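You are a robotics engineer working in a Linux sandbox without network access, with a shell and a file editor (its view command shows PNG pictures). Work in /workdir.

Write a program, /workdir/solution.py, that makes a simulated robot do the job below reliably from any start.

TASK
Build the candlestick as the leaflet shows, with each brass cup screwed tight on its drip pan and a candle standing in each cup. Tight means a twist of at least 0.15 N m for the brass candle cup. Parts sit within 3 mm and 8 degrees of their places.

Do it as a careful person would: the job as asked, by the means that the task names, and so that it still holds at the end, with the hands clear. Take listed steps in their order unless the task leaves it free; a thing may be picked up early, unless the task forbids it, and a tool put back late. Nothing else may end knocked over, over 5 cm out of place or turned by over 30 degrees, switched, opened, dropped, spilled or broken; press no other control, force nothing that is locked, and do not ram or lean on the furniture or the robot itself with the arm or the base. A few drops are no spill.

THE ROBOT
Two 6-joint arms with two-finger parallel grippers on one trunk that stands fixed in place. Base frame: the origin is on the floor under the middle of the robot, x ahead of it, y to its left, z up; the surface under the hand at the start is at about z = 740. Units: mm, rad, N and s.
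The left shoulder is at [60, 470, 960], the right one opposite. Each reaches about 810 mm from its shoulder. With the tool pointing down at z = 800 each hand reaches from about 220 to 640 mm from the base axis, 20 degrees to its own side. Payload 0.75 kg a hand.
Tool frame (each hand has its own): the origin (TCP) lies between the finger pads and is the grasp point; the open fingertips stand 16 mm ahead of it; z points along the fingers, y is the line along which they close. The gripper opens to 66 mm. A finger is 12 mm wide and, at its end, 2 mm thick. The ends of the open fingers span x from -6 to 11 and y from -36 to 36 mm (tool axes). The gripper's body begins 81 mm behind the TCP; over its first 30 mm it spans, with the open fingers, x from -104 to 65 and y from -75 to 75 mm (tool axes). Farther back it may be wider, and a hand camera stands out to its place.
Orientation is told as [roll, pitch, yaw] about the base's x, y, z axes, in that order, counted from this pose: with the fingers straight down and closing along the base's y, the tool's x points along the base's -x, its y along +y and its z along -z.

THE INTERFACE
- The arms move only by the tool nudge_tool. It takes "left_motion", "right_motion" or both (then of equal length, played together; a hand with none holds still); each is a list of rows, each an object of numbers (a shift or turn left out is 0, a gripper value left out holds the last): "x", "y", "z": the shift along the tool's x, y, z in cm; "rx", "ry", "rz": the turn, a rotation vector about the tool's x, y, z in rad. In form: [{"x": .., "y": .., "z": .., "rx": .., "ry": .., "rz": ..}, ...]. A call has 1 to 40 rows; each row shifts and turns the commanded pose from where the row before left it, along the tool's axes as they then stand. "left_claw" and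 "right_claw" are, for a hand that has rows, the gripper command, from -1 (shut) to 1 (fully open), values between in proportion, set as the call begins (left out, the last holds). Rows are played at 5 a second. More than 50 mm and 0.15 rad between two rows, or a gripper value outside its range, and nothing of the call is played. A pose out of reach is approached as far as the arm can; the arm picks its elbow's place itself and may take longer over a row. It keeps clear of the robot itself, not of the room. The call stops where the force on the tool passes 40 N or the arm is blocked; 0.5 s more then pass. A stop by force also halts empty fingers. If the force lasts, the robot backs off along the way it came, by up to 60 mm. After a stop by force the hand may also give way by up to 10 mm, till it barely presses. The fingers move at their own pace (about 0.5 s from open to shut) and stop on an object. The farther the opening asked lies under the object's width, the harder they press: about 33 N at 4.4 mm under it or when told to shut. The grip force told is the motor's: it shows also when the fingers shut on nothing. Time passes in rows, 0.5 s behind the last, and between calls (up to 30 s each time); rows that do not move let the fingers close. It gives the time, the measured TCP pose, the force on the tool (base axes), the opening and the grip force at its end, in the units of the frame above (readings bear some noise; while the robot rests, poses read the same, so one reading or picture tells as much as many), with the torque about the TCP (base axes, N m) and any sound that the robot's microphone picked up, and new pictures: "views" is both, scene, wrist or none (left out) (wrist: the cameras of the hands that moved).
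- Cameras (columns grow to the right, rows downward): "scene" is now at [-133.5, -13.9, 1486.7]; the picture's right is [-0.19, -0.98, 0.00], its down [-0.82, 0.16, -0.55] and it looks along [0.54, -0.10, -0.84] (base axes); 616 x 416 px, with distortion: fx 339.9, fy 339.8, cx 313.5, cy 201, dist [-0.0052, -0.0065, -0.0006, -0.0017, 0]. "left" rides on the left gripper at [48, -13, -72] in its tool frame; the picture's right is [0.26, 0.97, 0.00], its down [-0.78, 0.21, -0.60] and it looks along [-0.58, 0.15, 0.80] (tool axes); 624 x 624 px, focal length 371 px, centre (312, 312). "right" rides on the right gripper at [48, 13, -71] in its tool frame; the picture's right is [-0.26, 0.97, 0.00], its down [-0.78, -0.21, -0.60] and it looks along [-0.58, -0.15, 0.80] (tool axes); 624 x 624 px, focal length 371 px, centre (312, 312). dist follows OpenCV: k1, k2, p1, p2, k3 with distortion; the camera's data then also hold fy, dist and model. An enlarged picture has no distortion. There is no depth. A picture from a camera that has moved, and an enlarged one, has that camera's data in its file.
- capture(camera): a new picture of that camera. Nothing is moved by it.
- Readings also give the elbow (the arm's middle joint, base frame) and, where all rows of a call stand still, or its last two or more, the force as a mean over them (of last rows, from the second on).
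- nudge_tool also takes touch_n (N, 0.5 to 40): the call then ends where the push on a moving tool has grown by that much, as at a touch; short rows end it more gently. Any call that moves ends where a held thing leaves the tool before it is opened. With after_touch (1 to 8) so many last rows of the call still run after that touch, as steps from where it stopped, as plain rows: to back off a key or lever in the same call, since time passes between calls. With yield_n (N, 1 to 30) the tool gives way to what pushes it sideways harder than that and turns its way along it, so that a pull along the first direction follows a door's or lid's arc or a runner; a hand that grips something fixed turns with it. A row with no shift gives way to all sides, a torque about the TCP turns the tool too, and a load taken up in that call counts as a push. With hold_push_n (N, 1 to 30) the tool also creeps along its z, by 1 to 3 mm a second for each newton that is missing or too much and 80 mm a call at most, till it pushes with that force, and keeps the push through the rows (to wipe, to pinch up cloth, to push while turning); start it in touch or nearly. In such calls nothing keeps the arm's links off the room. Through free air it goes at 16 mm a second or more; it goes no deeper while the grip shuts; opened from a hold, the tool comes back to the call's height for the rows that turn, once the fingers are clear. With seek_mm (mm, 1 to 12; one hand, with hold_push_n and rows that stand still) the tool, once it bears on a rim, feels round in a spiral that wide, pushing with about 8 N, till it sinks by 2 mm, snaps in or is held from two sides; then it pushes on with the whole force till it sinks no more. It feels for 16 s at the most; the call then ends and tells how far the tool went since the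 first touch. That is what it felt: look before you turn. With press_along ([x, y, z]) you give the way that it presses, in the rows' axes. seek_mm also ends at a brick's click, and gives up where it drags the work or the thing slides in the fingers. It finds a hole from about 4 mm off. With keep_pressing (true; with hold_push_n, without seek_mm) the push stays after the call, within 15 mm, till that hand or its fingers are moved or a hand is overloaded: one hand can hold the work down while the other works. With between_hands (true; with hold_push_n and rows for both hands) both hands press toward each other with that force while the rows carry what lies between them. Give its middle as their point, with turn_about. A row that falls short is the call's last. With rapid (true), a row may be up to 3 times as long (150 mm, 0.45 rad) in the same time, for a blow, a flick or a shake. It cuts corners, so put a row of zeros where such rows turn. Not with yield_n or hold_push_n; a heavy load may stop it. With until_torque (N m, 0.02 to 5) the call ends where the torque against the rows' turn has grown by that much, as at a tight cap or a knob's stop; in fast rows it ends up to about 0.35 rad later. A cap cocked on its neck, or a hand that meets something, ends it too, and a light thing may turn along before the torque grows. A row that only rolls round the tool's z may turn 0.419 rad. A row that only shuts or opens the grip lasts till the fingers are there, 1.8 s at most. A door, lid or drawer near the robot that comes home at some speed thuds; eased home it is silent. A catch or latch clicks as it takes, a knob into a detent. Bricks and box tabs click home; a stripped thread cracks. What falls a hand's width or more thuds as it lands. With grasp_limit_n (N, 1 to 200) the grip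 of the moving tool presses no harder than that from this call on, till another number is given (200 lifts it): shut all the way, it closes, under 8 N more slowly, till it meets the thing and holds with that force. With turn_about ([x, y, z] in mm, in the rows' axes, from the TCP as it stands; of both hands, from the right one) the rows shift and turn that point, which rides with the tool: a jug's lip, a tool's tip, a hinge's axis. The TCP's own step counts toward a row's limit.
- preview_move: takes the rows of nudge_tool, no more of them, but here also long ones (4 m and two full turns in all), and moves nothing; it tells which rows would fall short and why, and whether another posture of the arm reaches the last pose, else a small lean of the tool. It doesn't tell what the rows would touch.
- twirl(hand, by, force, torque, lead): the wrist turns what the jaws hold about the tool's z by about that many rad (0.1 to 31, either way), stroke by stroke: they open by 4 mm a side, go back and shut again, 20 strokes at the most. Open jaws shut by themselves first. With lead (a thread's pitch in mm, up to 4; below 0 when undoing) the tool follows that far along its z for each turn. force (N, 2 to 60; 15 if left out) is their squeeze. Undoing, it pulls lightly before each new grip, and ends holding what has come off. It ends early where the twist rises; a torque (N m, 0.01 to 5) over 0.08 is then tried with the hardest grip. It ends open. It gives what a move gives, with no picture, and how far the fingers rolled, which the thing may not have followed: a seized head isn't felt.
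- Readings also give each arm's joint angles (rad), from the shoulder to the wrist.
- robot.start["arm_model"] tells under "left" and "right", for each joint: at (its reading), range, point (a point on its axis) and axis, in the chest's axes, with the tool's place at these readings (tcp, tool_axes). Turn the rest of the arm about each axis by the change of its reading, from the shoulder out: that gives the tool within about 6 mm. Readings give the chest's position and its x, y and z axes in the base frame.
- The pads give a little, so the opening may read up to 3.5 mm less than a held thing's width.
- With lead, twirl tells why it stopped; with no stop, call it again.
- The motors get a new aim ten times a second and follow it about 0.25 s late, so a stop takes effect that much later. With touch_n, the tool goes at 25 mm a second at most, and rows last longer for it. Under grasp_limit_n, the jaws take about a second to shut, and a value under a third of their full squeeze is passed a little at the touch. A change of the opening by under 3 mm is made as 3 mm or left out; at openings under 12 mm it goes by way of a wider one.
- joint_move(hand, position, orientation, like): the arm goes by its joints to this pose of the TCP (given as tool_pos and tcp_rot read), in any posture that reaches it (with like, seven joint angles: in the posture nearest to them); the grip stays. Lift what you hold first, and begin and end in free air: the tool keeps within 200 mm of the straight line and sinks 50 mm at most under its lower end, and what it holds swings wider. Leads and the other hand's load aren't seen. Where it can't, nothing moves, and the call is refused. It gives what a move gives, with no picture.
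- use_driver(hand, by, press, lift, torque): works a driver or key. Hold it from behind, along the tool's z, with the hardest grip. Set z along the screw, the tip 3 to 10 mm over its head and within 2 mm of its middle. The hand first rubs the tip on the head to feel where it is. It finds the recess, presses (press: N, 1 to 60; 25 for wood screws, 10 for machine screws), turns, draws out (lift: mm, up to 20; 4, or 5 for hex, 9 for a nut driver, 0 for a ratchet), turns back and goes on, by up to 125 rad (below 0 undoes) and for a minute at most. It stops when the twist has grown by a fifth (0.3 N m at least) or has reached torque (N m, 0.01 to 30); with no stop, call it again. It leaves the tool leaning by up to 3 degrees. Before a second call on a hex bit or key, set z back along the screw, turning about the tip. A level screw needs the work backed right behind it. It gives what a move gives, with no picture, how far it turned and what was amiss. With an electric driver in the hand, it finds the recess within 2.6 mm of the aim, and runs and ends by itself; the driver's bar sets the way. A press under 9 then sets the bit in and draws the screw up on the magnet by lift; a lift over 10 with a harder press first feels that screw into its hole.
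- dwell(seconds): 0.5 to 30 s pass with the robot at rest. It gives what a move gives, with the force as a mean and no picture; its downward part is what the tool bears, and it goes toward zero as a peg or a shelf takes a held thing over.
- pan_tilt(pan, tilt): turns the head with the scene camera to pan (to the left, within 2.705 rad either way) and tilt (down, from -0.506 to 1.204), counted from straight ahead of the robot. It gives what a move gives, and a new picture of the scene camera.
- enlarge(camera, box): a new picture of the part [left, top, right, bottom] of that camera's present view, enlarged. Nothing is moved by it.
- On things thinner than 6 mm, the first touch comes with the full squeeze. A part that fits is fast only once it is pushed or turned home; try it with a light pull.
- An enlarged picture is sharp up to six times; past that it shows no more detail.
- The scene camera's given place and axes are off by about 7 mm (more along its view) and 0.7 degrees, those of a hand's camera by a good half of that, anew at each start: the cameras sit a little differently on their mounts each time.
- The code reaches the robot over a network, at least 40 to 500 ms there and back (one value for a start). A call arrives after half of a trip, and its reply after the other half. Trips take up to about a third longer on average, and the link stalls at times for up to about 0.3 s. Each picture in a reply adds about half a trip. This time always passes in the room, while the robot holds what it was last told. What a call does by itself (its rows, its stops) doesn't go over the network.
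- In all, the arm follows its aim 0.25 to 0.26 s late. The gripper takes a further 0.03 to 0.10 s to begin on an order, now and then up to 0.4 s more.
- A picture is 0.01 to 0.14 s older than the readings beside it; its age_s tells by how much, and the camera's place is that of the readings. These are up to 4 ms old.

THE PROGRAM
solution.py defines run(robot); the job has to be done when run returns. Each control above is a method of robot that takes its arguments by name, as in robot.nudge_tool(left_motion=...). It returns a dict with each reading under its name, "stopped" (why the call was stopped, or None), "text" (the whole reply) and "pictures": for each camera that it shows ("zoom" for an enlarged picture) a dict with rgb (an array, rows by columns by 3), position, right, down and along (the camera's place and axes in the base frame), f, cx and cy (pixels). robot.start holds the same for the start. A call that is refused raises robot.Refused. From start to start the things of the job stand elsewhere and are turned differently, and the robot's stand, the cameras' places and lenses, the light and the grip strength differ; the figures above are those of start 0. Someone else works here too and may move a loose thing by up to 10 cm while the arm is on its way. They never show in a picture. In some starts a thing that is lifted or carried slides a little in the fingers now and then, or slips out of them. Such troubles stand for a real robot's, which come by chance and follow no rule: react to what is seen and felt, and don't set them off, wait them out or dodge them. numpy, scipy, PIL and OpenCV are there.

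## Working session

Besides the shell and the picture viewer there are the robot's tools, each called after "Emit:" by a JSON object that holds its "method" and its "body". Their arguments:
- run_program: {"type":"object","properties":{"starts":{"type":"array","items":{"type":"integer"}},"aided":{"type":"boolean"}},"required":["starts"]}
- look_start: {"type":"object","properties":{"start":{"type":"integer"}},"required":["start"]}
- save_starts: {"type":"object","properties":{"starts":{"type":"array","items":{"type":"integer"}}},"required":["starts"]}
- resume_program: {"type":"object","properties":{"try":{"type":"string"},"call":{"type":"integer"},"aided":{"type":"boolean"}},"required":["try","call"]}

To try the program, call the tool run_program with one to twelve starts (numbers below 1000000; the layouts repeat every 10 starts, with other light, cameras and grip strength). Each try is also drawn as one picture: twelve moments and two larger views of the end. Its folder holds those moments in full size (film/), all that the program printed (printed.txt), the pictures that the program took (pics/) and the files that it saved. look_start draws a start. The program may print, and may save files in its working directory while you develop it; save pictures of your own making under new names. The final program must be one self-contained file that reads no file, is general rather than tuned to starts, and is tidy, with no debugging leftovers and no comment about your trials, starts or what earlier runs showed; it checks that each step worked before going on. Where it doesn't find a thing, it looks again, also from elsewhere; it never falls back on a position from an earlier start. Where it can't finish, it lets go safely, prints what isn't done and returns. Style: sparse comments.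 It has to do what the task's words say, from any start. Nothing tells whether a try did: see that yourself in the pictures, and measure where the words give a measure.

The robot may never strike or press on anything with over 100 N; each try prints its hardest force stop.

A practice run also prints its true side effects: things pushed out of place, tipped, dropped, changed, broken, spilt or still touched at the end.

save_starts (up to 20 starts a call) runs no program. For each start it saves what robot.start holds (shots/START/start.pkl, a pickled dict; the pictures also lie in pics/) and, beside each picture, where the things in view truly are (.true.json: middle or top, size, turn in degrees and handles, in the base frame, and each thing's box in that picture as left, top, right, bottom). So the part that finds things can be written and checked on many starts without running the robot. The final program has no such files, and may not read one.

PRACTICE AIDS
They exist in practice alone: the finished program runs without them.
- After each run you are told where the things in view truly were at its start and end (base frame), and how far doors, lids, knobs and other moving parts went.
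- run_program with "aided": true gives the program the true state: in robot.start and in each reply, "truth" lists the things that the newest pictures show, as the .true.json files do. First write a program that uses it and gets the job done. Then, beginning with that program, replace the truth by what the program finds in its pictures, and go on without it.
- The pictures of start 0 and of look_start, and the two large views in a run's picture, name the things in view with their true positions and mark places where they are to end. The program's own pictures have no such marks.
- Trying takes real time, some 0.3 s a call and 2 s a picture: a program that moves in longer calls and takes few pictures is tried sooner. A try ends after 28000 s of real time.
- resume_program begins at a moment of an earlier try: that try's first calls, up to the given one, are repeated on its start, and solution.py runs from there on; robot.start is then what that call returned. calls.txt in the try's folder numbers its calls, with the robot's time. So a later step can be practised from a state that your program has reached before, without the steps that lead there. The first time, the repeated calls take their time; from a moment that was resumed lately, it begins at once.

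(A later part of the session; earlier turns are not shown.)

```bash
cd /workdir/dev; cat e_find.py
```

```text
# ---------------------------------------------------------------- finding parts on the table

BENCH = np.array([[190.0, -520.0], [830.0, 620.0]])
UPRIGHT, LYING, UPSIDE_DOWN = range(3)


def on_bench(X, rim=0.0):
    return ((X[..., :2] > BENCH[0] + rim) & (X[..., :2] < BENCH[1] - rim)).all(-1)


def resting(kind, rest, xy=(0, 0), yaw=0.0):
    """Frame of a part that rests on the table with its middle over xy."""
    R = rot_z(yaw) @ (np.eye(3), rot_x(kind.slope - np.pi / 2), rot_x(np.pi))[rest]
    middle = R @ kind.shape.middle
    z = kind.side - middle[2] if rest == LYING else -(kind.shape.V @ R[2]).min()
    return frame((xy[0] - middle[0], xy[1] - middle[1], TABLE + z), R)


def rest_of(T):
    return UPRIGHT if T[2, 2] > 0.7 else UPSIDE_DOWN if T[2, 2] < -0.7 else LYING


def rests_of(kind, anyhow):
    if not anyhow:
        return [LYING if kind is CUP else UPRIGHT]
    return [UPRIGHT] + [LYING] * bool(kind.side and kind is not PAN) + [UPSIDE_DOWN] * (kind in (PAN, CUP))


def yaw_of(T):
    return heading(T[:3, 2]) - np.pi / 2 if rest_of(T) == LYING else heading(T[:3, 0])


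def rested(kind, T):
    return resting(kind, rest_of(T), apply(T, kind.shape.middle), yaw_of(T))


def in_own_axes(T, sigmas):
    """Covariance of a small move of T, given sigmas along and about the axes that T is told in."""
    R = np.kron(np.eye(2), T[:3, :3])
    return R.T @ np.diag(np.square(sigmas)) @ R


class Colours:
    """Maps of how dark, how yellow and how much like the bare table each pixel is."""

    def __init__(self, view):
        rgb = cv2.GaussianBlur(view.rgb, (0, 0), 0.8).astype(np.float32)
        light, yellow, red = cv2.split(cv2.transform(rgb, np.float32([[0.33, 0.42, 0.25], [0.6, 0.4, -1], [1, -1, 0]])))
        yellow, red = yellow / (light + 10), red / (light + 10)
        uv = np.stack(np.meshgrid(np.arange(0, view.w, 6), np.arange(0, view.h, 6)), -1)
        top = on_bench(view.on_plane(uv, TABLE), 70) & (view.ray(uv)[..., 2] < 0) & (light[::6, ::6] > 45)
        level, tint, flush = np.log(light[::6, ::6] + 1), yellow[::6, ::6], red[::6, ::6]
        top |= top.sum() < 50
        grey = top & (tint < np.percentile(tint[top], 40) + 0.08)
        x, y = uv[..., 0] / view.w - 0.5, uv[..., 1] / view.h - 0.5
        terms = np.stack([x * 0 + 1, x, y, x * x, x * y, y * y], -1)
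        base = np.full(level.shape, np.percentile(level[grey], 60))
        for band in (0.3, 0.22, 0.16):
            use = grey & (np.abs(level - base) < band)
            A = terms[use]
            base = terms @ np.linalg.solve(A.T @ A + np.diag([1e-6, 1, 1, 3, 3, 3]), A.T @ level[use])
        self.light = light / cv2.resize(np.exp(base).astype(np.float32), (view.w, view.h))
        yellow, red = yellow - np.median(tint[use]), red - np.median(flush[use])
        self.yellow = np.clip((yellow - 0.16) / 0.2, 0, 1)
        self.dark = np.clip((0.72 - self.light) / 0.25, 0, 1) * (1 - self.yellow)
        size = int(22 * view.f / max(view.T[2, 3] - TABLE, 150) * max(-view.T[2, 2], 0.5)) // 2 * 2 + 1
        self.filled = cv2.morphologyEx(self.dark, cv2.MORPH_CLOSE, np.ones((size, size), np.uint8))
        self.coloured = (yellow > 0.2) | (np.abs(red) > 0.13)
        self.bare = ~self.coloured & (self.light > 0.62) & (self.light < 1.24)

    def of(self, kind):
        return self.filled if kind is PAN else self.dark if kind.shape.stuff == IRON else self.yellow


def yaws_of(kind, rest):
    period = 2 * np.pi if rest == LYING else np.pi if kind.symmetry == 2 else 0
    steps = period * max(kind.shape.radius, 22) / 11
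    return np.linspace(0, period, int(steps) + 1, endpoint=False)


def proposals(view, colour, kind, rests, taken, region):
    """Places where the part's silhouette fits the colour map: (score, frame), best first."""
    height = view.T[2, 3] - TABLE
    cell = max(0.15 * height, 25.0, 0.35 * kind.shape.radius)
    scale = min(1.0, 0.55 * height / view.f, 14 * height / view.f / kind.shape.radius ** 0.75)
    small = cv2.resize(colour * (1 - 0.6 * taken), None, fx=scale, fy=scale, interpolation=cv2.INTER_AREA)
    pad = 200
    small = cv2.copyMakeBorder(small, pad, pad, pad, pad, cv2.BORDER_CONSTANT)
    to_small = lambda X: (view.project(X) + 0.5) * scale - 0.5
    camera, found = inv(view.T), []
    for x in np.arange(region[0][0], region[1][0], cell) + cell / 2:
        for y in np.arange(region[0][1], region[1][1], cell) + cell / 2:
            for rest in rests:
                middle = apply(resting(kind, rest, (x, y)), kind.shape.middle)
                depth = apply(camera, middle)[2]
                if depth < 60 or not view.inside(view.project(middle), -20):
                    continue
                at = to_small(middle)
                reach = np.ceil(np.abs(to_small(middle + square(cell + 8, 0)) - at).max(0)).astype(int)
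                half = int(1.25 * kind.shape.radius * view.f * scale / depth) + 4
                corner = np.round(at).astype(int) - half
                low, high = corner - reach + pad, corner + reach + 2 * half + 1 + pad
                window = small[max(low[1], 0):high[1], max(low[0], 0):high[0]]
                if window.shape != tuple(high - low)[::-1] or window.sum() < 25:
                    continue
                for yaw in yaws_of(kind, rest):
                    T = resting(kind, rest, (x, y), yaw)
                    mask = view.silhouette([(kind.shape, camera @ T)], scale, corner, (2 * half + 1,) * 2)
                    if window.sum() < 0.4 * mask.sum():
                        break
                    rim = cv2.dilate(mask, np.ones((5, 5), np.uint8)) - mask
                    score = cv2.matchTemplate(window, np.float32(mask / mask.sum() - rim / rim.sum()), cv2.TM_CCORR)
                    for j, i in np.argwhere((score > 0.2) & (score == cv2.dilate(score, np.ones((7, 7), np.uint8)))):
                        X = view.on_plane((at + (i, j) - reach + 0.5) / scale - 0.5, middle[2])
                        if np.abs(X - middle).max() < cell / 2 + 6:
                            found.append((float(score[j, i]), shifted(T, X - middle)))
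    kept = []
    for score, T in sorted(found, key=lambda f: -f[0]):
        near = [K for _, K in kept if norm(apply(K, kind.shape.middle) - apply(T, kind.shape.middle)) < 14]
        if len(near) < 4 and not any(np.trace(K[:3, :3].T @ T[:3, :3]) > 2.97 for K in near):
            kept.append((score, T))
    return kept


def overlapping(shape, T, bodies):
    """Those of the bodies (in the camera's frame) that may touch the shape's outline in the picture."""
    P = apply(T, shape.middle)
    kept = []
    for other, F in bodies:
        Q = apply(F, other.middle)
        apart = np.arccos(np.clip(unit(P) @ unit(Q), -1, 1))
        if apart < 1.15 * (shape.radius / norm(P) + other.radius / norm(Q)) + 0.08 or other.stuff == BLACK:
            kept.append((other, F))
    return kept


def spheres_at(kind, T):
    return np.c_[apply(T, kind.spheres[:, :3]), kind.spheres[:, 3]]


def gap(A, B):
    """Smallest distance between two sets of spheres."""
    if not len(A) or not len(B):
        return 1e3
    return float((np.linalg.norm(A[:, None, :3] - B[:, :3], axis=2) - A[:, 3:] - B[:, 3]).min())


class Sighting:
    """A proposal fitted to the edges; merit weighs edges met and colour covered."""

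    def __init__(self, view, colours, kind, T, bodies):
        camera = inv(view.T)
        hiding = overlapping(kind.shape, camera @ T, bodies)
        lying, scale = rest_of(T) == LYING, view.f / norm(apply(camera, T[:3, 3]))
        lean = 0.12 if lying and kind is CUP and scale > 1.6 else 0.03 if lying and kind.slope else 0.012
        sight = np.r_[T[:3, :3].T @ (T[:3, 3] - view.T[:3, 3]) * 0.02, 0, 0, 0]
        prior = np.linalg.inv(in_own_axes(T, (5, 5, 1.5, lean, lean, 0.25 if kind.symmetry or lying else 0.01)) + np.outer(sight, sight))
        spins = np.arange(4) * np.pi / 8 if kind.symmetry == 4 and not lying else (0,)
        reach = max(4.0, 6 * scale)
        fitted = lambda F, search, reaches: fit_edges(view, [(kind.shape, np.eye(4))], F, prior, hiding, search, reaches)
        wide = 1.4 * reach * (kind.shape.stuff == IRON)
        fits = [fitted(camera @ T @ frame(R=rot_z(spin)), wide, (reach, 0.7 * reach, 3, 2, 2)) for spin in spins]
        for _ in range(2 * (scale > 1.6)):
            best = max(fits, key=lambda f: f.share)
            middle = apply(best.T, kind.shape.middle)
            if 0.2 < best.share < 0.85:
                fits += [fitted(shifted(best.T, -nearer * unit(middle)), 6, (4, 3, 2)) for nearer in (-3, 3, 6)]
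        self.kind, self.fit = kind, max(fits, key=lambda f: f.share)
        T = view.T @ self.fit.T
        rest = rest_of(T)
        middle = apply(resting(kind, rest), kind.shape.middle)
        xy = view.on_plane(view.project(apply(T, kind.shape.middle)), middle[2])
        self.T, self.evidence = resting(kind, rest, xy, yaw_of(T)), self.fit.count - self.fit.points / 3
        line = Outline(view, [(kind.shape, self.fit.T)] + hiding, 1, 3)
        shown = (line.owner[line.label] == 0) & (line.label >= 0)
        if kind.shape.stuff == IRON:
            shown &= colours.yellow < 0.9
        self.fill = float(colours.of(kind)[shown].mean()) if shown.any() else 0.0
        self.seen = shown.sum() / max(view.silhouette([(kind.shape, self.fit.T)]).sum(), 1)
        self.merit = self.fit.share * min(1.0, self.fill / 0.7) * min(1.0, self.seen / 0.7) ** 0.5 * (0.85 if rest == UPSIDE_DOWN else 1)
        hole = np.hypot(*line.X[:, :2].T) < 5
        if kind is PAN and hole.any():
            self.merit *= min(1.0, find_edges(view, line, 2)[1][hole].mean() / 0.6)


def leaflet_in(view):
    """The leaflet's frame, from the upper corners of the brightest sheet before the wall."""
    light = view.layers[..., 0]
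    band = np.round(view.project(grid([850], range(-250, 250, 5), range(830, 920, 10))))
    paper = np.uint8(light > 0.88 * np.percentile(view.sample(band)[:, 0], 85))
    labels = cv2.connectedComponents(cv2.morphologyEx(paper, cv2.MORPH_CLOSE, np.ones((7, 7), np.uint8)))[1]
    met = view.sample(band, np.float32(labels)).astype(int)
    uv = cv2.findNonZero(np.uint8(labels == np.bincount(met[met > 0]).argmax()))[:, 0]
    left, right = view.on_plane(uv[(uv @ [[1, -1], [1, 1]]).argmin(0)], TABLE + LEAFLET.height)
    R = rot_z(heading(left - right) - np.pi / 2)
    return frame((left + right) / 2 - R @ LEAFLET.shape.middle * 2, R)


def post_turn(view, T, hiding):
    """By how much the foot at T (in the camera) has to turn for the lit and the shaded face of its post to lie as seen."""
    eye, across = inv(T)[:3, 3] * (1, 1, 0), np.arange(-9, 9.01, 0.2)
    uv = view.pixel(apply(T, across[:, None, None] * np.cross(UP, unit(eye)) + np.arange(40, 135, 2.0)[:, None] * UP))
    free = (view.inside(uv) & (view.sample(uv, view.silhouette(hiding)) == 0)).all(0)
    if free.sum() < 15 or norm(eye) < 40:
        return None
    profile = np.log(view.sample(uv[:, free])[..., 0] + 10).mean(1)
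    slope = np.gradient(profile)
    a, b = np.argmin(slope * (np.abs(across + 5.8) < 2)), np.argmax(slope * (np.abs(across - 5.8) < 2))
    if b - a < 35:
        return None
    faces, n = profile[a + 4:b - 3], np.arange(1, b - a - 7)
    k = np.argmax(np.cumsum(faces - faces.mean())[:-1] ** 2 / n / n[::-1])
    turn = np.arctan2(k + 4.5, b - a - k - 4.5)
    sharp = abs(faces[min(k + 3, len(faces) - 1)] - faces[max(k - 2, 0)]) > 0.09
    fits = abs(across[b] - across[a] - POST_SIDE * (np.cos(turn) + np.sin(turn))) < 1.7
    return wrap(heading(eye) + turn, np.pi / 2) if sharp and fits else None


def detect(view, wanted, known, hiding=(), region=BENCH, colours=None, barred=lambda X: False):
    """Finds the wanted parts {kind: (how many, rests)} beside the known ones [(kind, frame)]."""
    colours = colours or Colours(view)
    camera, known, found = inv(view.T), list(known), []
    bodies = lambda: [(kind.shape, camera @ T) for kind, T in known] + list(hiding)
    missing = lambda kind: wanted[kind][0] - sum(s.kind is kind for s in found)
    overlap = lambda kind, T, other: 20 if other is FOOT and kind.symmetry == 2 and rest_of(T) == LYING else 7
    free = lambda kind, T: not barred(apply(T, kind.shape.middle)) and all(
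        gap(spheres_at(kind, T), spheres_at(*k)) > -overlap(kind, T, k[0]) for k in known)
    for least in (0.72, 0.5):
        taken, sightings = view.silhouette(bodies()).astype(np.float32), []
        for kind, (_, rests) in wanted.items():
            if missing(kind):
                places = [T for _, T in proposals(view, colours.of(kind), kind, rests, taken, region) if free(kind, T)]
                tries = (missing(kind) + 7) * min(4, sum(len(yaws_of(kind, rest)) for rest in rests))
                sightings += [Sighting(view, colours, kind, T, bodies()) for T in places[:tries]]
        for s in sorted(sightings, key=lambda s: -s.merit):
            if s.merit > least and missing(s.kind) and free(s.kind, s.T):
                rivals = [r for r in sightings if r.kind is s.kind and r.merit > 0.7 * s.merit
                          and gap(spheres_at(s.kind, r.T), spheres_at(s.kind, s.T)) < -15]
                s = max([s] + [r for r in rivals if rest_of(r.T) != rest_of(s.T) and free(r.kind, r.T)], key=lambda r: r.evidence)
                found.append(s)
                known.append((s.kind, s.T))
    return found
```

```bash
cd /workdir/dev; cat f_belief.py i_eyes.py
```

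```text
# ---------------------------------------------------------------- one Kalman filter over hands, cameras and parts

def adjoint(T):
    A = np.kron(np.eye(2), T[:3, :3])
    A[:3, 3:] = np.cross(T[:3, 3], T[:3, :3].T).T
    return A


def variances(*sigmas):
    return np.diag(np.square(sigmas))


class Belief:
    def __init__(self):
        self.P, self.nodes = np.zeros((0, 0)), []

    def add(self, node, size):
        self.nodes.append(node)
        self.P = np.pad(self.P, (0, size))
        return slice(len(self.P) - size, len(self.P))

    def save(self):
        return self.P.copy(), [dict(vars(node)) for node in self.nodes]

    def restore(self, saved):
        self.P = saved[0].copy()
        for node, state in zip(self.nodes, saved[1]):
            vars(node).update(state)

    def between(self, viewer, node):
        """Frame of the node in the viewer's, its Jacobian and its covariance."""
        T = inv(viewer.T) @ node.T
        A = node.jacobian() - adjoint(inv(T)) @ viewer.jacobian()
        return T, A, A @ self.P @ A.T

    def fuse(self, viewer, node, fit, noise, gate=np.inf):
        T, A, S = self.between(viewer, node)
        gain = np.linalg.inv(np.eye(6) + fit.H @ (S + noise))
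        pull = gain @ (fit.H @ untwist(inv(T) @ fit.T) + fit.v)
        if pull @ (S + noise) @ pull > gate:
            return False
        PA = self.P @ A.T
        for n in self.nodes:
            n.correct(PA[n.at] @ pull)
        self.P -= PA @ gain @ fit.H @ PA.T
        self.P = (self.P + self.P.T) / 2
        return True


class Node:
    """A frame told in its parent's, or in the base frame."""

    def __init__(self, belief, parent, local, cov):
        self.belief, self.at = belief, belief.add(self, 6)
        self.put(parent, local, cov)

    def put(self, parent, local, cov):
        self.parent, self.local = parent, local
        self.belief.P[self.at] = self.belief.P[:, self.at] = 0
        self.loosen(cov)

    def loosen(self, cov):
        self.belief.P[self.at, self.at] += cov

    def forget(self, keep, cov, home=np.eye(4)):
        """Lets an offset that wanders about its home decay towards it."""
        keep = keep * np.ones(6)
        self.local = home @ twist(keep * untwist(inv(home) @ self.local))
        self.belief.P[self.at] *= keep[:, None]
        self.belief.P[:, self.at] *= keep
        self.loosen((1 - keep ** 2) * cov)

    def correct(self, d):
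        self.local = self.local @ twist(d)

    @property
    def T(self):
        return self.local if self.parent is None else self.parent.T @ self.local

    def jacobian(self):
        J = np.zeros((6, len(self.belief.P))) if self.parent is None else adjoint(inv(self.local)) @ self.parent.jacobian()
        J[:, self.at] += np.eye(6)
        return J


class Linkage:
    """An arm whose joints' zeros and whose shoulder lie a little off."""

    def __init__(self, belief, hand):
        self.belief, self.hand, self.at = belief, hand, belief.add(self, 9)
        self.q, self.bias = np.zeros(6), np.zeros(9)
        belief.P[self.at, self.at] = variances(0.02, 0.006, 0.008, 0.05, 0.03, 0.05, 4, 4, 3)

    def correct(self, d):
        self.bias = self.bias + d

    def pose(self, q):
        T = forward(self.hand, q + self.bias[:6])
        T[..., :3, 3] += self.bias[6:]
        return T

    def solve(self, T):
        return backward(self.hand, frames(T[..., :3, 3] - self.bias[6:], T[..., :3, :3])) - self.bias[:6]

    @property
    def T(self):
        return self.pose(self.q)

    def jacobian(self):
        J, T = np.zeros((6, len(self.belief.P))), self.T
        D = inv(T) @ self.pose(self.q + 1e-6 * np.eye(6))
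        J[:, self.at] = np.c_[np.c_[D[:, :3, 3], D[:, 2, 1], D[:, 0, 2], D[:, 1, 0]].T / 1e-6, np.r_[T[:3, :3].T, np.zeros((3, 3))]]
        return J


class Part(Node):
    """A part: on the table (no parent), in a hand, or on the candlestick."""

    def __init__(self, belief, kind):
        super().__init__(belief, None, np.eye(4), np.zeros((6, 6)))
        self.kind, self.known, self.mounted = kind, False, False
        self.turn_known = self.vague = False

    def lay(self, T, shift, turn):
        self.put(None, T, in_own_axes(T, (shift, shift, 0.15, 0.003, 0.003, turn if self.kind.symmetry or rest_of(T) == LYING else 0.003)))
        self.known, self.mounted = True, False

    def turn(self, angle):
        A, P = np.kron(np.eye(2), rot_z(angle)), self.belief.P
        self.local = self.local @ frame(R=rot_z(angle))
        P[self.at] = A.T @ P[self.at]
        P[:, self.at] = P[:, self.at] @ A

    @property
    def spheres(self):
        return spheres_at(self.kind, self.T)

    @property
    def perched(self):
        """Whether a loose part is caught on the candlestick."""
        return self.middle[2] > TABLE + self.kind.height / 2 + 18

    @property
    def middle(self):
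        return apply(self.T, self.kind.shape.middle)


def model_noise(view, shape, T):
    """What a fit may be off by, because the shape is known only so well."""
    sight = T[:3, :3].T @ apply(T, shape.middle)
    error = shape.roughness + 0.3 * norm(sight) / view.f
    depth = np.r_[sight * error / shape.radius, 0, 0, 0]
    return variances(*[error] * 3, *[1.5 * error / shape.radius] * 3) + np.outer(depth, depth)

# ---------------------------------------------------------------- keeping track of the parts

class Eyes:
    """Holds the belief about the parts and feeds it from the cameras."""

    def __init__(self, robot):
        self.robot, self.belief = robot, Belief()
        self.hands = [Hand(robot, self.belief, name) for name in HANDS]
        self.parts = [Part(self.belief, kind) for kind in KINDS for _ in range(kind.count)]
        self.slots = make_slots()
        self.foot = self.slots[0].part = self.parts[0]
        self.top_cup = self.slots[-6]
        self.scene = self.ground = None
        self.missed, self.doubtful, self.post_felt = [], False, False

    def of_kind(self, kind):
        return [p for p in self.parts if p.kind is kind]

    def lost(self):
        return [p for p in self.parts if not p.known and p.kind.grip]

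    def lose(self, part, how):
        part.known = False
        self.missed.append((part.kind, part.T))
        raise Trouble("the %s %s" % (part.kind.name, how))

    def obstacles(self, *but):
        left_out = lambda p: p in but or p.mounted and self.foot in but
        return np.vstack([self.ground.spheres] + [p.spheres for p in self.parts if p.known and not left_out(p)])

    def bodies(self, viewer, *but):
        camera = inv(viewer.T)
        bodies = [(p.kind.shape, camera @ p.T) for p in self.parts if p.known and p not in but]
        for hand in self.hands:
            if viewer is hand.camera:
                bodies += [(blades(hand.width), camera @ hand.T), (roots(hand.width), camera @ hand.T)]
        return [(shape, T) for shape, T in bodies if shape.stuff == BLACK or apply(T, shape.middle)[2] > 10]

    def overview(self):
        """The whole work area, stitched from enlarged pictures of the scene camera."""
        if self.scene is None:
            self.wide = View.of(self.robot.pan_tilt(pan=0.0, tilt=0.88)["pictures"]["scene"])
            self.scene = Node(self.belief, None, self.wide.T, variances(8, 8, 14, 0.014, 0.014, 0.014))
        wide, pics = self.wide, []
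        for near, far in ((BENCH[0, 0] - 15, 470), (440, BENCH[1, 0] + 50)):
            uv = wide.project([(x, y, TABLE) for x in (near, far) for y in BENCH[:, 1]])
            low, high = np.maximum(uv.min(0), 0), np.minimum(uv.max(0), (wide.w, wide.h))
            edges = np.linspace(low[0], high[0], 4)
            for left, right in zip(edges, edges[1:]):
                box = [max(int(left) - 3, 0), int(low[1]), min(int(right) + 3, wide.w), int(high[1])]
                pics.append(self.robot.enlarge(camera="scene", box=box)["pictures"]["zoom"])
        view = View.stitched(pics, 1100)
        view.T = self.scene.T
        return view

    def map_table(self):
        view, leaflet = self.overview(), self.parts[-1]
        self.wide.T, colours = self.scene.T, Colours(view)
        leaflet.lay(leaflet_in(self.wide), 10, 0.02)
        self.adopt(view, self.scene, colours=colours, wary=False)
        self.measure(view, self.scene, leaflet, least=0.3)
        self.ground = Ground(view, colours, self.bodies(self.scene))

    def picture(self, hand):
        pic = hand.reply.get("pictures", {}).pop(hand.name, None) or self.robot.capture(camera=hand.name)["pictures"][hand.name]
        view = View.of(pic)
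        view.T = hand.camera.T
        return view

    def adopt(self, view, viewer, anyhow=False, region=BENCH, colours=None, wary=True):
        """Looks in the picture for the parts whose place is not known, resting as usual or anyhow; if wary, not among other things."""
        lost = self.lost() + [p for p in self.of_kind(RACK) if not (p.known or anyhow)]
        wanted = {p.kind: (sum(o.kind is p.kind for o in lost), rests_of(p.kind, anyhow)) for p in lost}
        fingers = [b for b in self.bodies(viewer) if b[0].stuff == BLACK]
        phantoms = [(kind, T) for kind, T in self.missed if sum(k is kind and norm((F - T)[:3, 3]) < 8 for k, F in self.missed) == 2]
        known = [(p.kind, p.T) for p in self.parts if p.known and (self.foot.known or not p.mounted)]
        barred = lambda X: wary and self.ground.cluttered(X)
        for sighting in detect(view, wanted, known + phantoms, fingers, region, colours, barred) if lost else ():
            part = next(p for p in self.of_kind(sighting.kind) if not p.known)
            part.lay(sighting.T, 40, 0.3)
            part.turn_known, part.vague = False, anyhow and viewer is self.scene
            self.post_felt &= part is not self.foot
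            self.belief.fuse(viewer, part, sighting.fit, model_noise(view, part.kind.shape, sighting.fit.T))
        view.T = viewer.T

    def blur(self, view, shape, T, S):
        """How far off in pixels the outline may be, as a whole and at its ends."""
        sight = T[:3, :3].T @ apply(T, shape.middle)
        J = (np.eye(3) - np.outer(unit(sight), unit(sight))) @ np.c_[np.eye(3), np.cross(np.eye(3), shape.middle).T]
        ends = shape.radius * np.sqrt(np.trace(S[3:, 3:]) + unit(sight) @ S[:3, :3] @ unit(sight) / norm(sight) ** 2)
        return np.sqrt(np.linalg.eigvalsh(J @ S @ J.T)[-1]) * view.f / norm(sight), ends * view.f / norm(sight)

    def measure(self, view, viewer, part, doubt=None, least=0.5, starts=(np.eye(4),)):
        """Fits the part where it is expected, give or take `doubt`; tells the fit, and believes a good one."""
        shape = part.kind.shape
        T, _, S = self.belief.between(viewer, part)
        hiding = overlapping(shape, T, self.bodies(viewer, part))
        noise, extra = model_noise(view, shape, T), np.zeros((6, 6)) if doubt is None else doubt
        whole, ends = self.blur(view, shape, T, S + extra)
        reach = float(np.clip(3 + ends, 4, 9))
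        fitted = lambda start, cov: fit_edges(view, [(shape, np.eye(4))], start, np.linalg.inv(cov + noise), hiding,
                                              min(3 * whole, 70) if whole > 1.7 else 0, (reach, 0.7 * reach, 3, 2))
        fit = max((fitted(T @ F, S + extra) for F in starts), key=lambda f: f.share)
        if part.kind.symmetry == 4 and not part.mounted and view.f > 1.6 * norm(T[:3, 3]):
            bare, eye = part is self.foot and self.slots[2].part is None, unit(inv(T)[:3, 3] - UP * part.kind.height)
            turn = post_turn(view, fit.T, hiding) if bare and fit.share >= least else None
            if turn is not None and abs(turn) > 0.17 and part.parent is None:
                part.turn(turn + untwist(inv(T) @ fit.T)[5])
                extra = extra + variances(0, 0, 0, 0, 0, 0.06)
                fit = fitted(fit.T @ frame(R=rot_z(turn)), S + extra)
            elif turn is None and (not part.turn_known if bare else part is not self.foot and fit.share < 0.9 and eye[2] > 0.5):
                loose = extra + variances(0, 0, 0, 0, 0, 0.2)
                turned = max((fitted(T @ frame(R=rot_z(a)), S + loose) for a in (0, 0.26, -0.26, 0.52, -0.52, 0.78)), key=lambda f: f.share)
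                if bare or turned.share > fit.share + 0.06:
                    fit, extra = turned, loose
            part.turn_known |= fit.share >= least
        if fit.share >= least and fit.count >= 18:
            part.loosen(extra)
            fit.believed = self.belief.fuse(viewer, part, fit, noise, 40)
        view.T = viewer.T
        return fit

    def in_view(self, view, farthest):
        camera, seen = inv(view.T), []
        for p in self.parts:
            P = apply(camera, p.middle)
            if p.known and p.kind is not LEAFLET and P[2] > 20 and norm(P) < farthest + p.kind.shape.radius:
                if view.inside(view.pixel(P), -0.5 * p.kind.shape.radius * view.f / P[2]):
                    seen.append((norm(P) - p.kind.shape.radius, p))
        return [p for _, p in sorted(seen, key=lambda s: s[0])]

    def orient(self, view, viewer):
        """Puts the camera right by all loose parts at once, while its own place is too vague for single fits."""
        parts = [p for p in self.in_view(view, 520) if p.parent is None]
        if not parts:
            return
        anchor = min(parts, key=lambda p: norm(view.project(p.middle) - view.c))
        T, _, S = self.belief.between(viewer, anchor)
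        whole, _ = self.blur(view, anchor.kind.shape, T, S)
        if whole > 7 and len(parts) > 2:
            group = [(p.kind.shape, inv(anchor.T) @ p.T) for p in parts]
            fingers = [b for b in self.bodies(viewer) if b[0].stuff == BLACK]
            fit = max((fit_edges(view, group, frame(R=rot_z(roll)) @ T, np.linalg.inv(S + variances(2, 2, 2, 0.01, 0.01, 0.01)), fingers,
                                 min(3 * whole, 75), (14, 10, 7, 5, 4, 3)) for roll in (0, -0.05, 0.05)), key=lambda f: f.count)
            if fit.share > 0.25:
                self.belief.fuse(viewer, anchor, fit, variances(2, 2, 2, 0.008, 0.008, 0.008))
                view.T = viewer.T

    def seated(self):
        return [slot.part for slot in self.slots[1:] if slot.done]

    def shake(self, how=1.0):
        """Allows for what a touch may have done to the candlestick; its parts fall back level, but keep their turn."""
        self.foot.loosen(variances(0.4, 0.4, 0, 0, 0, 0.008) * how ** 2)
        for slot in self.slots[1:]:
            if slot.done:
                slot.part.forget(np.r_[[0.87 ** how ** 2] * 5, 1], variances(*PLAY[slot.kind]), slot.local)
                slot.part.loosen(variances(0, 0, 0, 0, 0, PLAY[slot.kind][5] / 2 * (min(how, 4) if slot.kind.symmetry == 2 else 1)))

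    def refit(self, view, viewer, fits, least):
        """Where the picture belies the candlestick, tries whether one that has slid, turned or swung explains more of it."""
        built = [p for p in fits if p.mounted or p is self.foot]
        telling = set(self.seated() + [self.foot]) - {slot.mark.part for slot in self.slots if slot.kind is CUP and slot.part}
        belied = [p for p in built if p in telling and fits[p].points >= 30 and fits[p].share * fits[p].believed < 1.3 - least(p)]
        sharp = [p for p in built if fits[p].believed and fits[p].points >= 25 and fits[p].share > 0.85]
        worth = lambda some: sum(some[p].count * some[p].share for p in built if some[p].believed)
        before = self.belief.save()
        best = 1.08 * worth(fits) + 12, before, fits
        for first in sorted(belied, key=lambda p: -fits[p].points)[:2]:
            self.belief.restore(before)
            self.shake(6)
            view.T = viewer.T
            again = {p: self.measure(view, viewer, p, least=least(p)) for p in sorted(built, key=lambda p: p is not first)}
            if all(again[p].believed and again[p].share > fits[p].share - 0.1 for p in sharp):
                best = max(best, (worth(again), self.belief.save(), {**fits, **again}), key=lambda b: b[0])
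        self.belief.restore(best[1])
        view.T = viewer.T
        return best[2]

    def look(self, hand, *sought):
        """Updates what the hand's camera sees; true if all the sought parts are found."""
        view, least = self.picture(hand), lambda p: 0.5 if p in sought else 0.6
        self.orient(view, hand.camera)
        others = [p for p in self.in_view(view, 380) if p not in sought and p is not hand.held][:7]
        fits = {p: self.measure(view, hand.camera, p, least=least(p)) for p in list(sought) + others}
        if self.slots[2].done:
            fits = self.refit(view, hand.camera, fits, least)
        for part in [p for p in sought if not (p.kind is PAN and p in self.seated())]:
            for shift, turn in ((2, 0.06), (6, 0.2)):
                if not fits[part].believed or fits[part].share < 0.7:
                    rocks = part.kind in (CUP, LONG, SHORT) and rest_of(part.T) == LYING
                    lean, rise = (turn, shift) if part.parent else (turn, shift / 3) if rocks else (0.003, 0.2)
                    doubt = in_own_axes(part.local, (shift, shift, rise, lean, lean, turn))
                    tips = (0, -0.08, 0.08, -0.18, 0.18) if part is hand.held else (0,)
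                    starts = [inv(part.local) @ frame(R=rot_y(tip)) @ part.local for tip in tips]
                    better = max(0.55, fits[part].share + (0.1 if fits[part].believed else -0.05))
                    again = self.measure(view, hand.camera, part, doubt, better, starts)
                    fits[part] = again if again.believed else fits[part]
        self.view, self.fits = view, fits
        return all(fits[p].believed for p in sought)

    def look_for(self, hand, part):
        """Looks at a part on the table; where it is not as expected, or was seen only from afar, it is sought afresh."""
        seen = self.look(hand, part)
        if (not seen or part.vague) and not (part is self.foot and self.slots[1].part):
            before, X = part.T, part.middle
            part.known = False
            self.adopt(self.view, hand.camera, True, np.clip([X[:2] - 140, X[:2] + 140], *BENCH), wary=not self.ground.cluttered(X))
            if seen and not part.known:
                part.known = True
            elif part.known and part is self.foot:
                self.keep_turn(before)
            seen, part.vague = part.known, False
        return seen

    def keep_turn(self, T):
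        """Of the foot's four like turns, takes the one nearest to T."""
        quarter = np.pi / 2 * np.round(heading(self.foot.T[:3, :3].T @ T[:3, 0]) / (np.pi / 2))
        if quarter and self.foot.known:
            self.foot.lay(self.foot.T @ frame(R=rot_z(quarter)), 2.0, 0.05)

    def find_candlestick(self, view, colours):
        """Looks for the foot with all that is on it as one thing, within a quarter turn of where it was."""
        base = frame(self.foot.T[:3, 3], rot_z(np.pi / 2))
        built = [(slot.kind, inv(base) @ slot.planned(self.foot.T)) for slot in self.slots if slot.part]
        shape = Shape([(apply(T, kind.shape.V[a:b]), stuff) for kind, T in built for a, b, stuff in kind.shape.pieces])
        whole = Kind("candlestick", shape, [spheres_at(*b) for b in built], 2, None)
        for sighting in detect(view, {whole: (1, [UPRIGHT])}, [], (), base[:2, 3] + [[-130], [130]], colours):
            move = untwist(inv(base) @ sighting.T)
            if norm(move[:2]) > 4 or abs(move[5]) > 0.04:
                self.foot.lay(sighting.T @ inv(base) @ self.foot.T, 3.0, 0.03)
                for slot in self.slots[1:5]:
                    if slot.done:
                        slot.mount(slot.part)

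    def check_fingers(self, hand, view):
        """Finds where the camera sits on the hand from the fingers' outline."""
        T = inv(hand.camera.local)
        fit = max((fit_edges(view, [(blades(hand.width), np.eye(4))], shifted(T, (0, 0, dz)), spread(8, 8, 8, 0.005, 0.005, 0.005),
                             [(roots(hand.width), shifted(T, (0, 0, dz)))], 40, (16, 10, 6, 4, 3, 2)) for dz in (-10, -3, 4, 11)),
                  key=lambda f: f.share)
        good = fit.share > 0.75 and self.belief.fuse(hand.camera, hand.tool, fit, variances(0.2, 0.2, 0.3, 0.002, 0.002, 0.002))
        view.T = hand.camera.T
        return good
```

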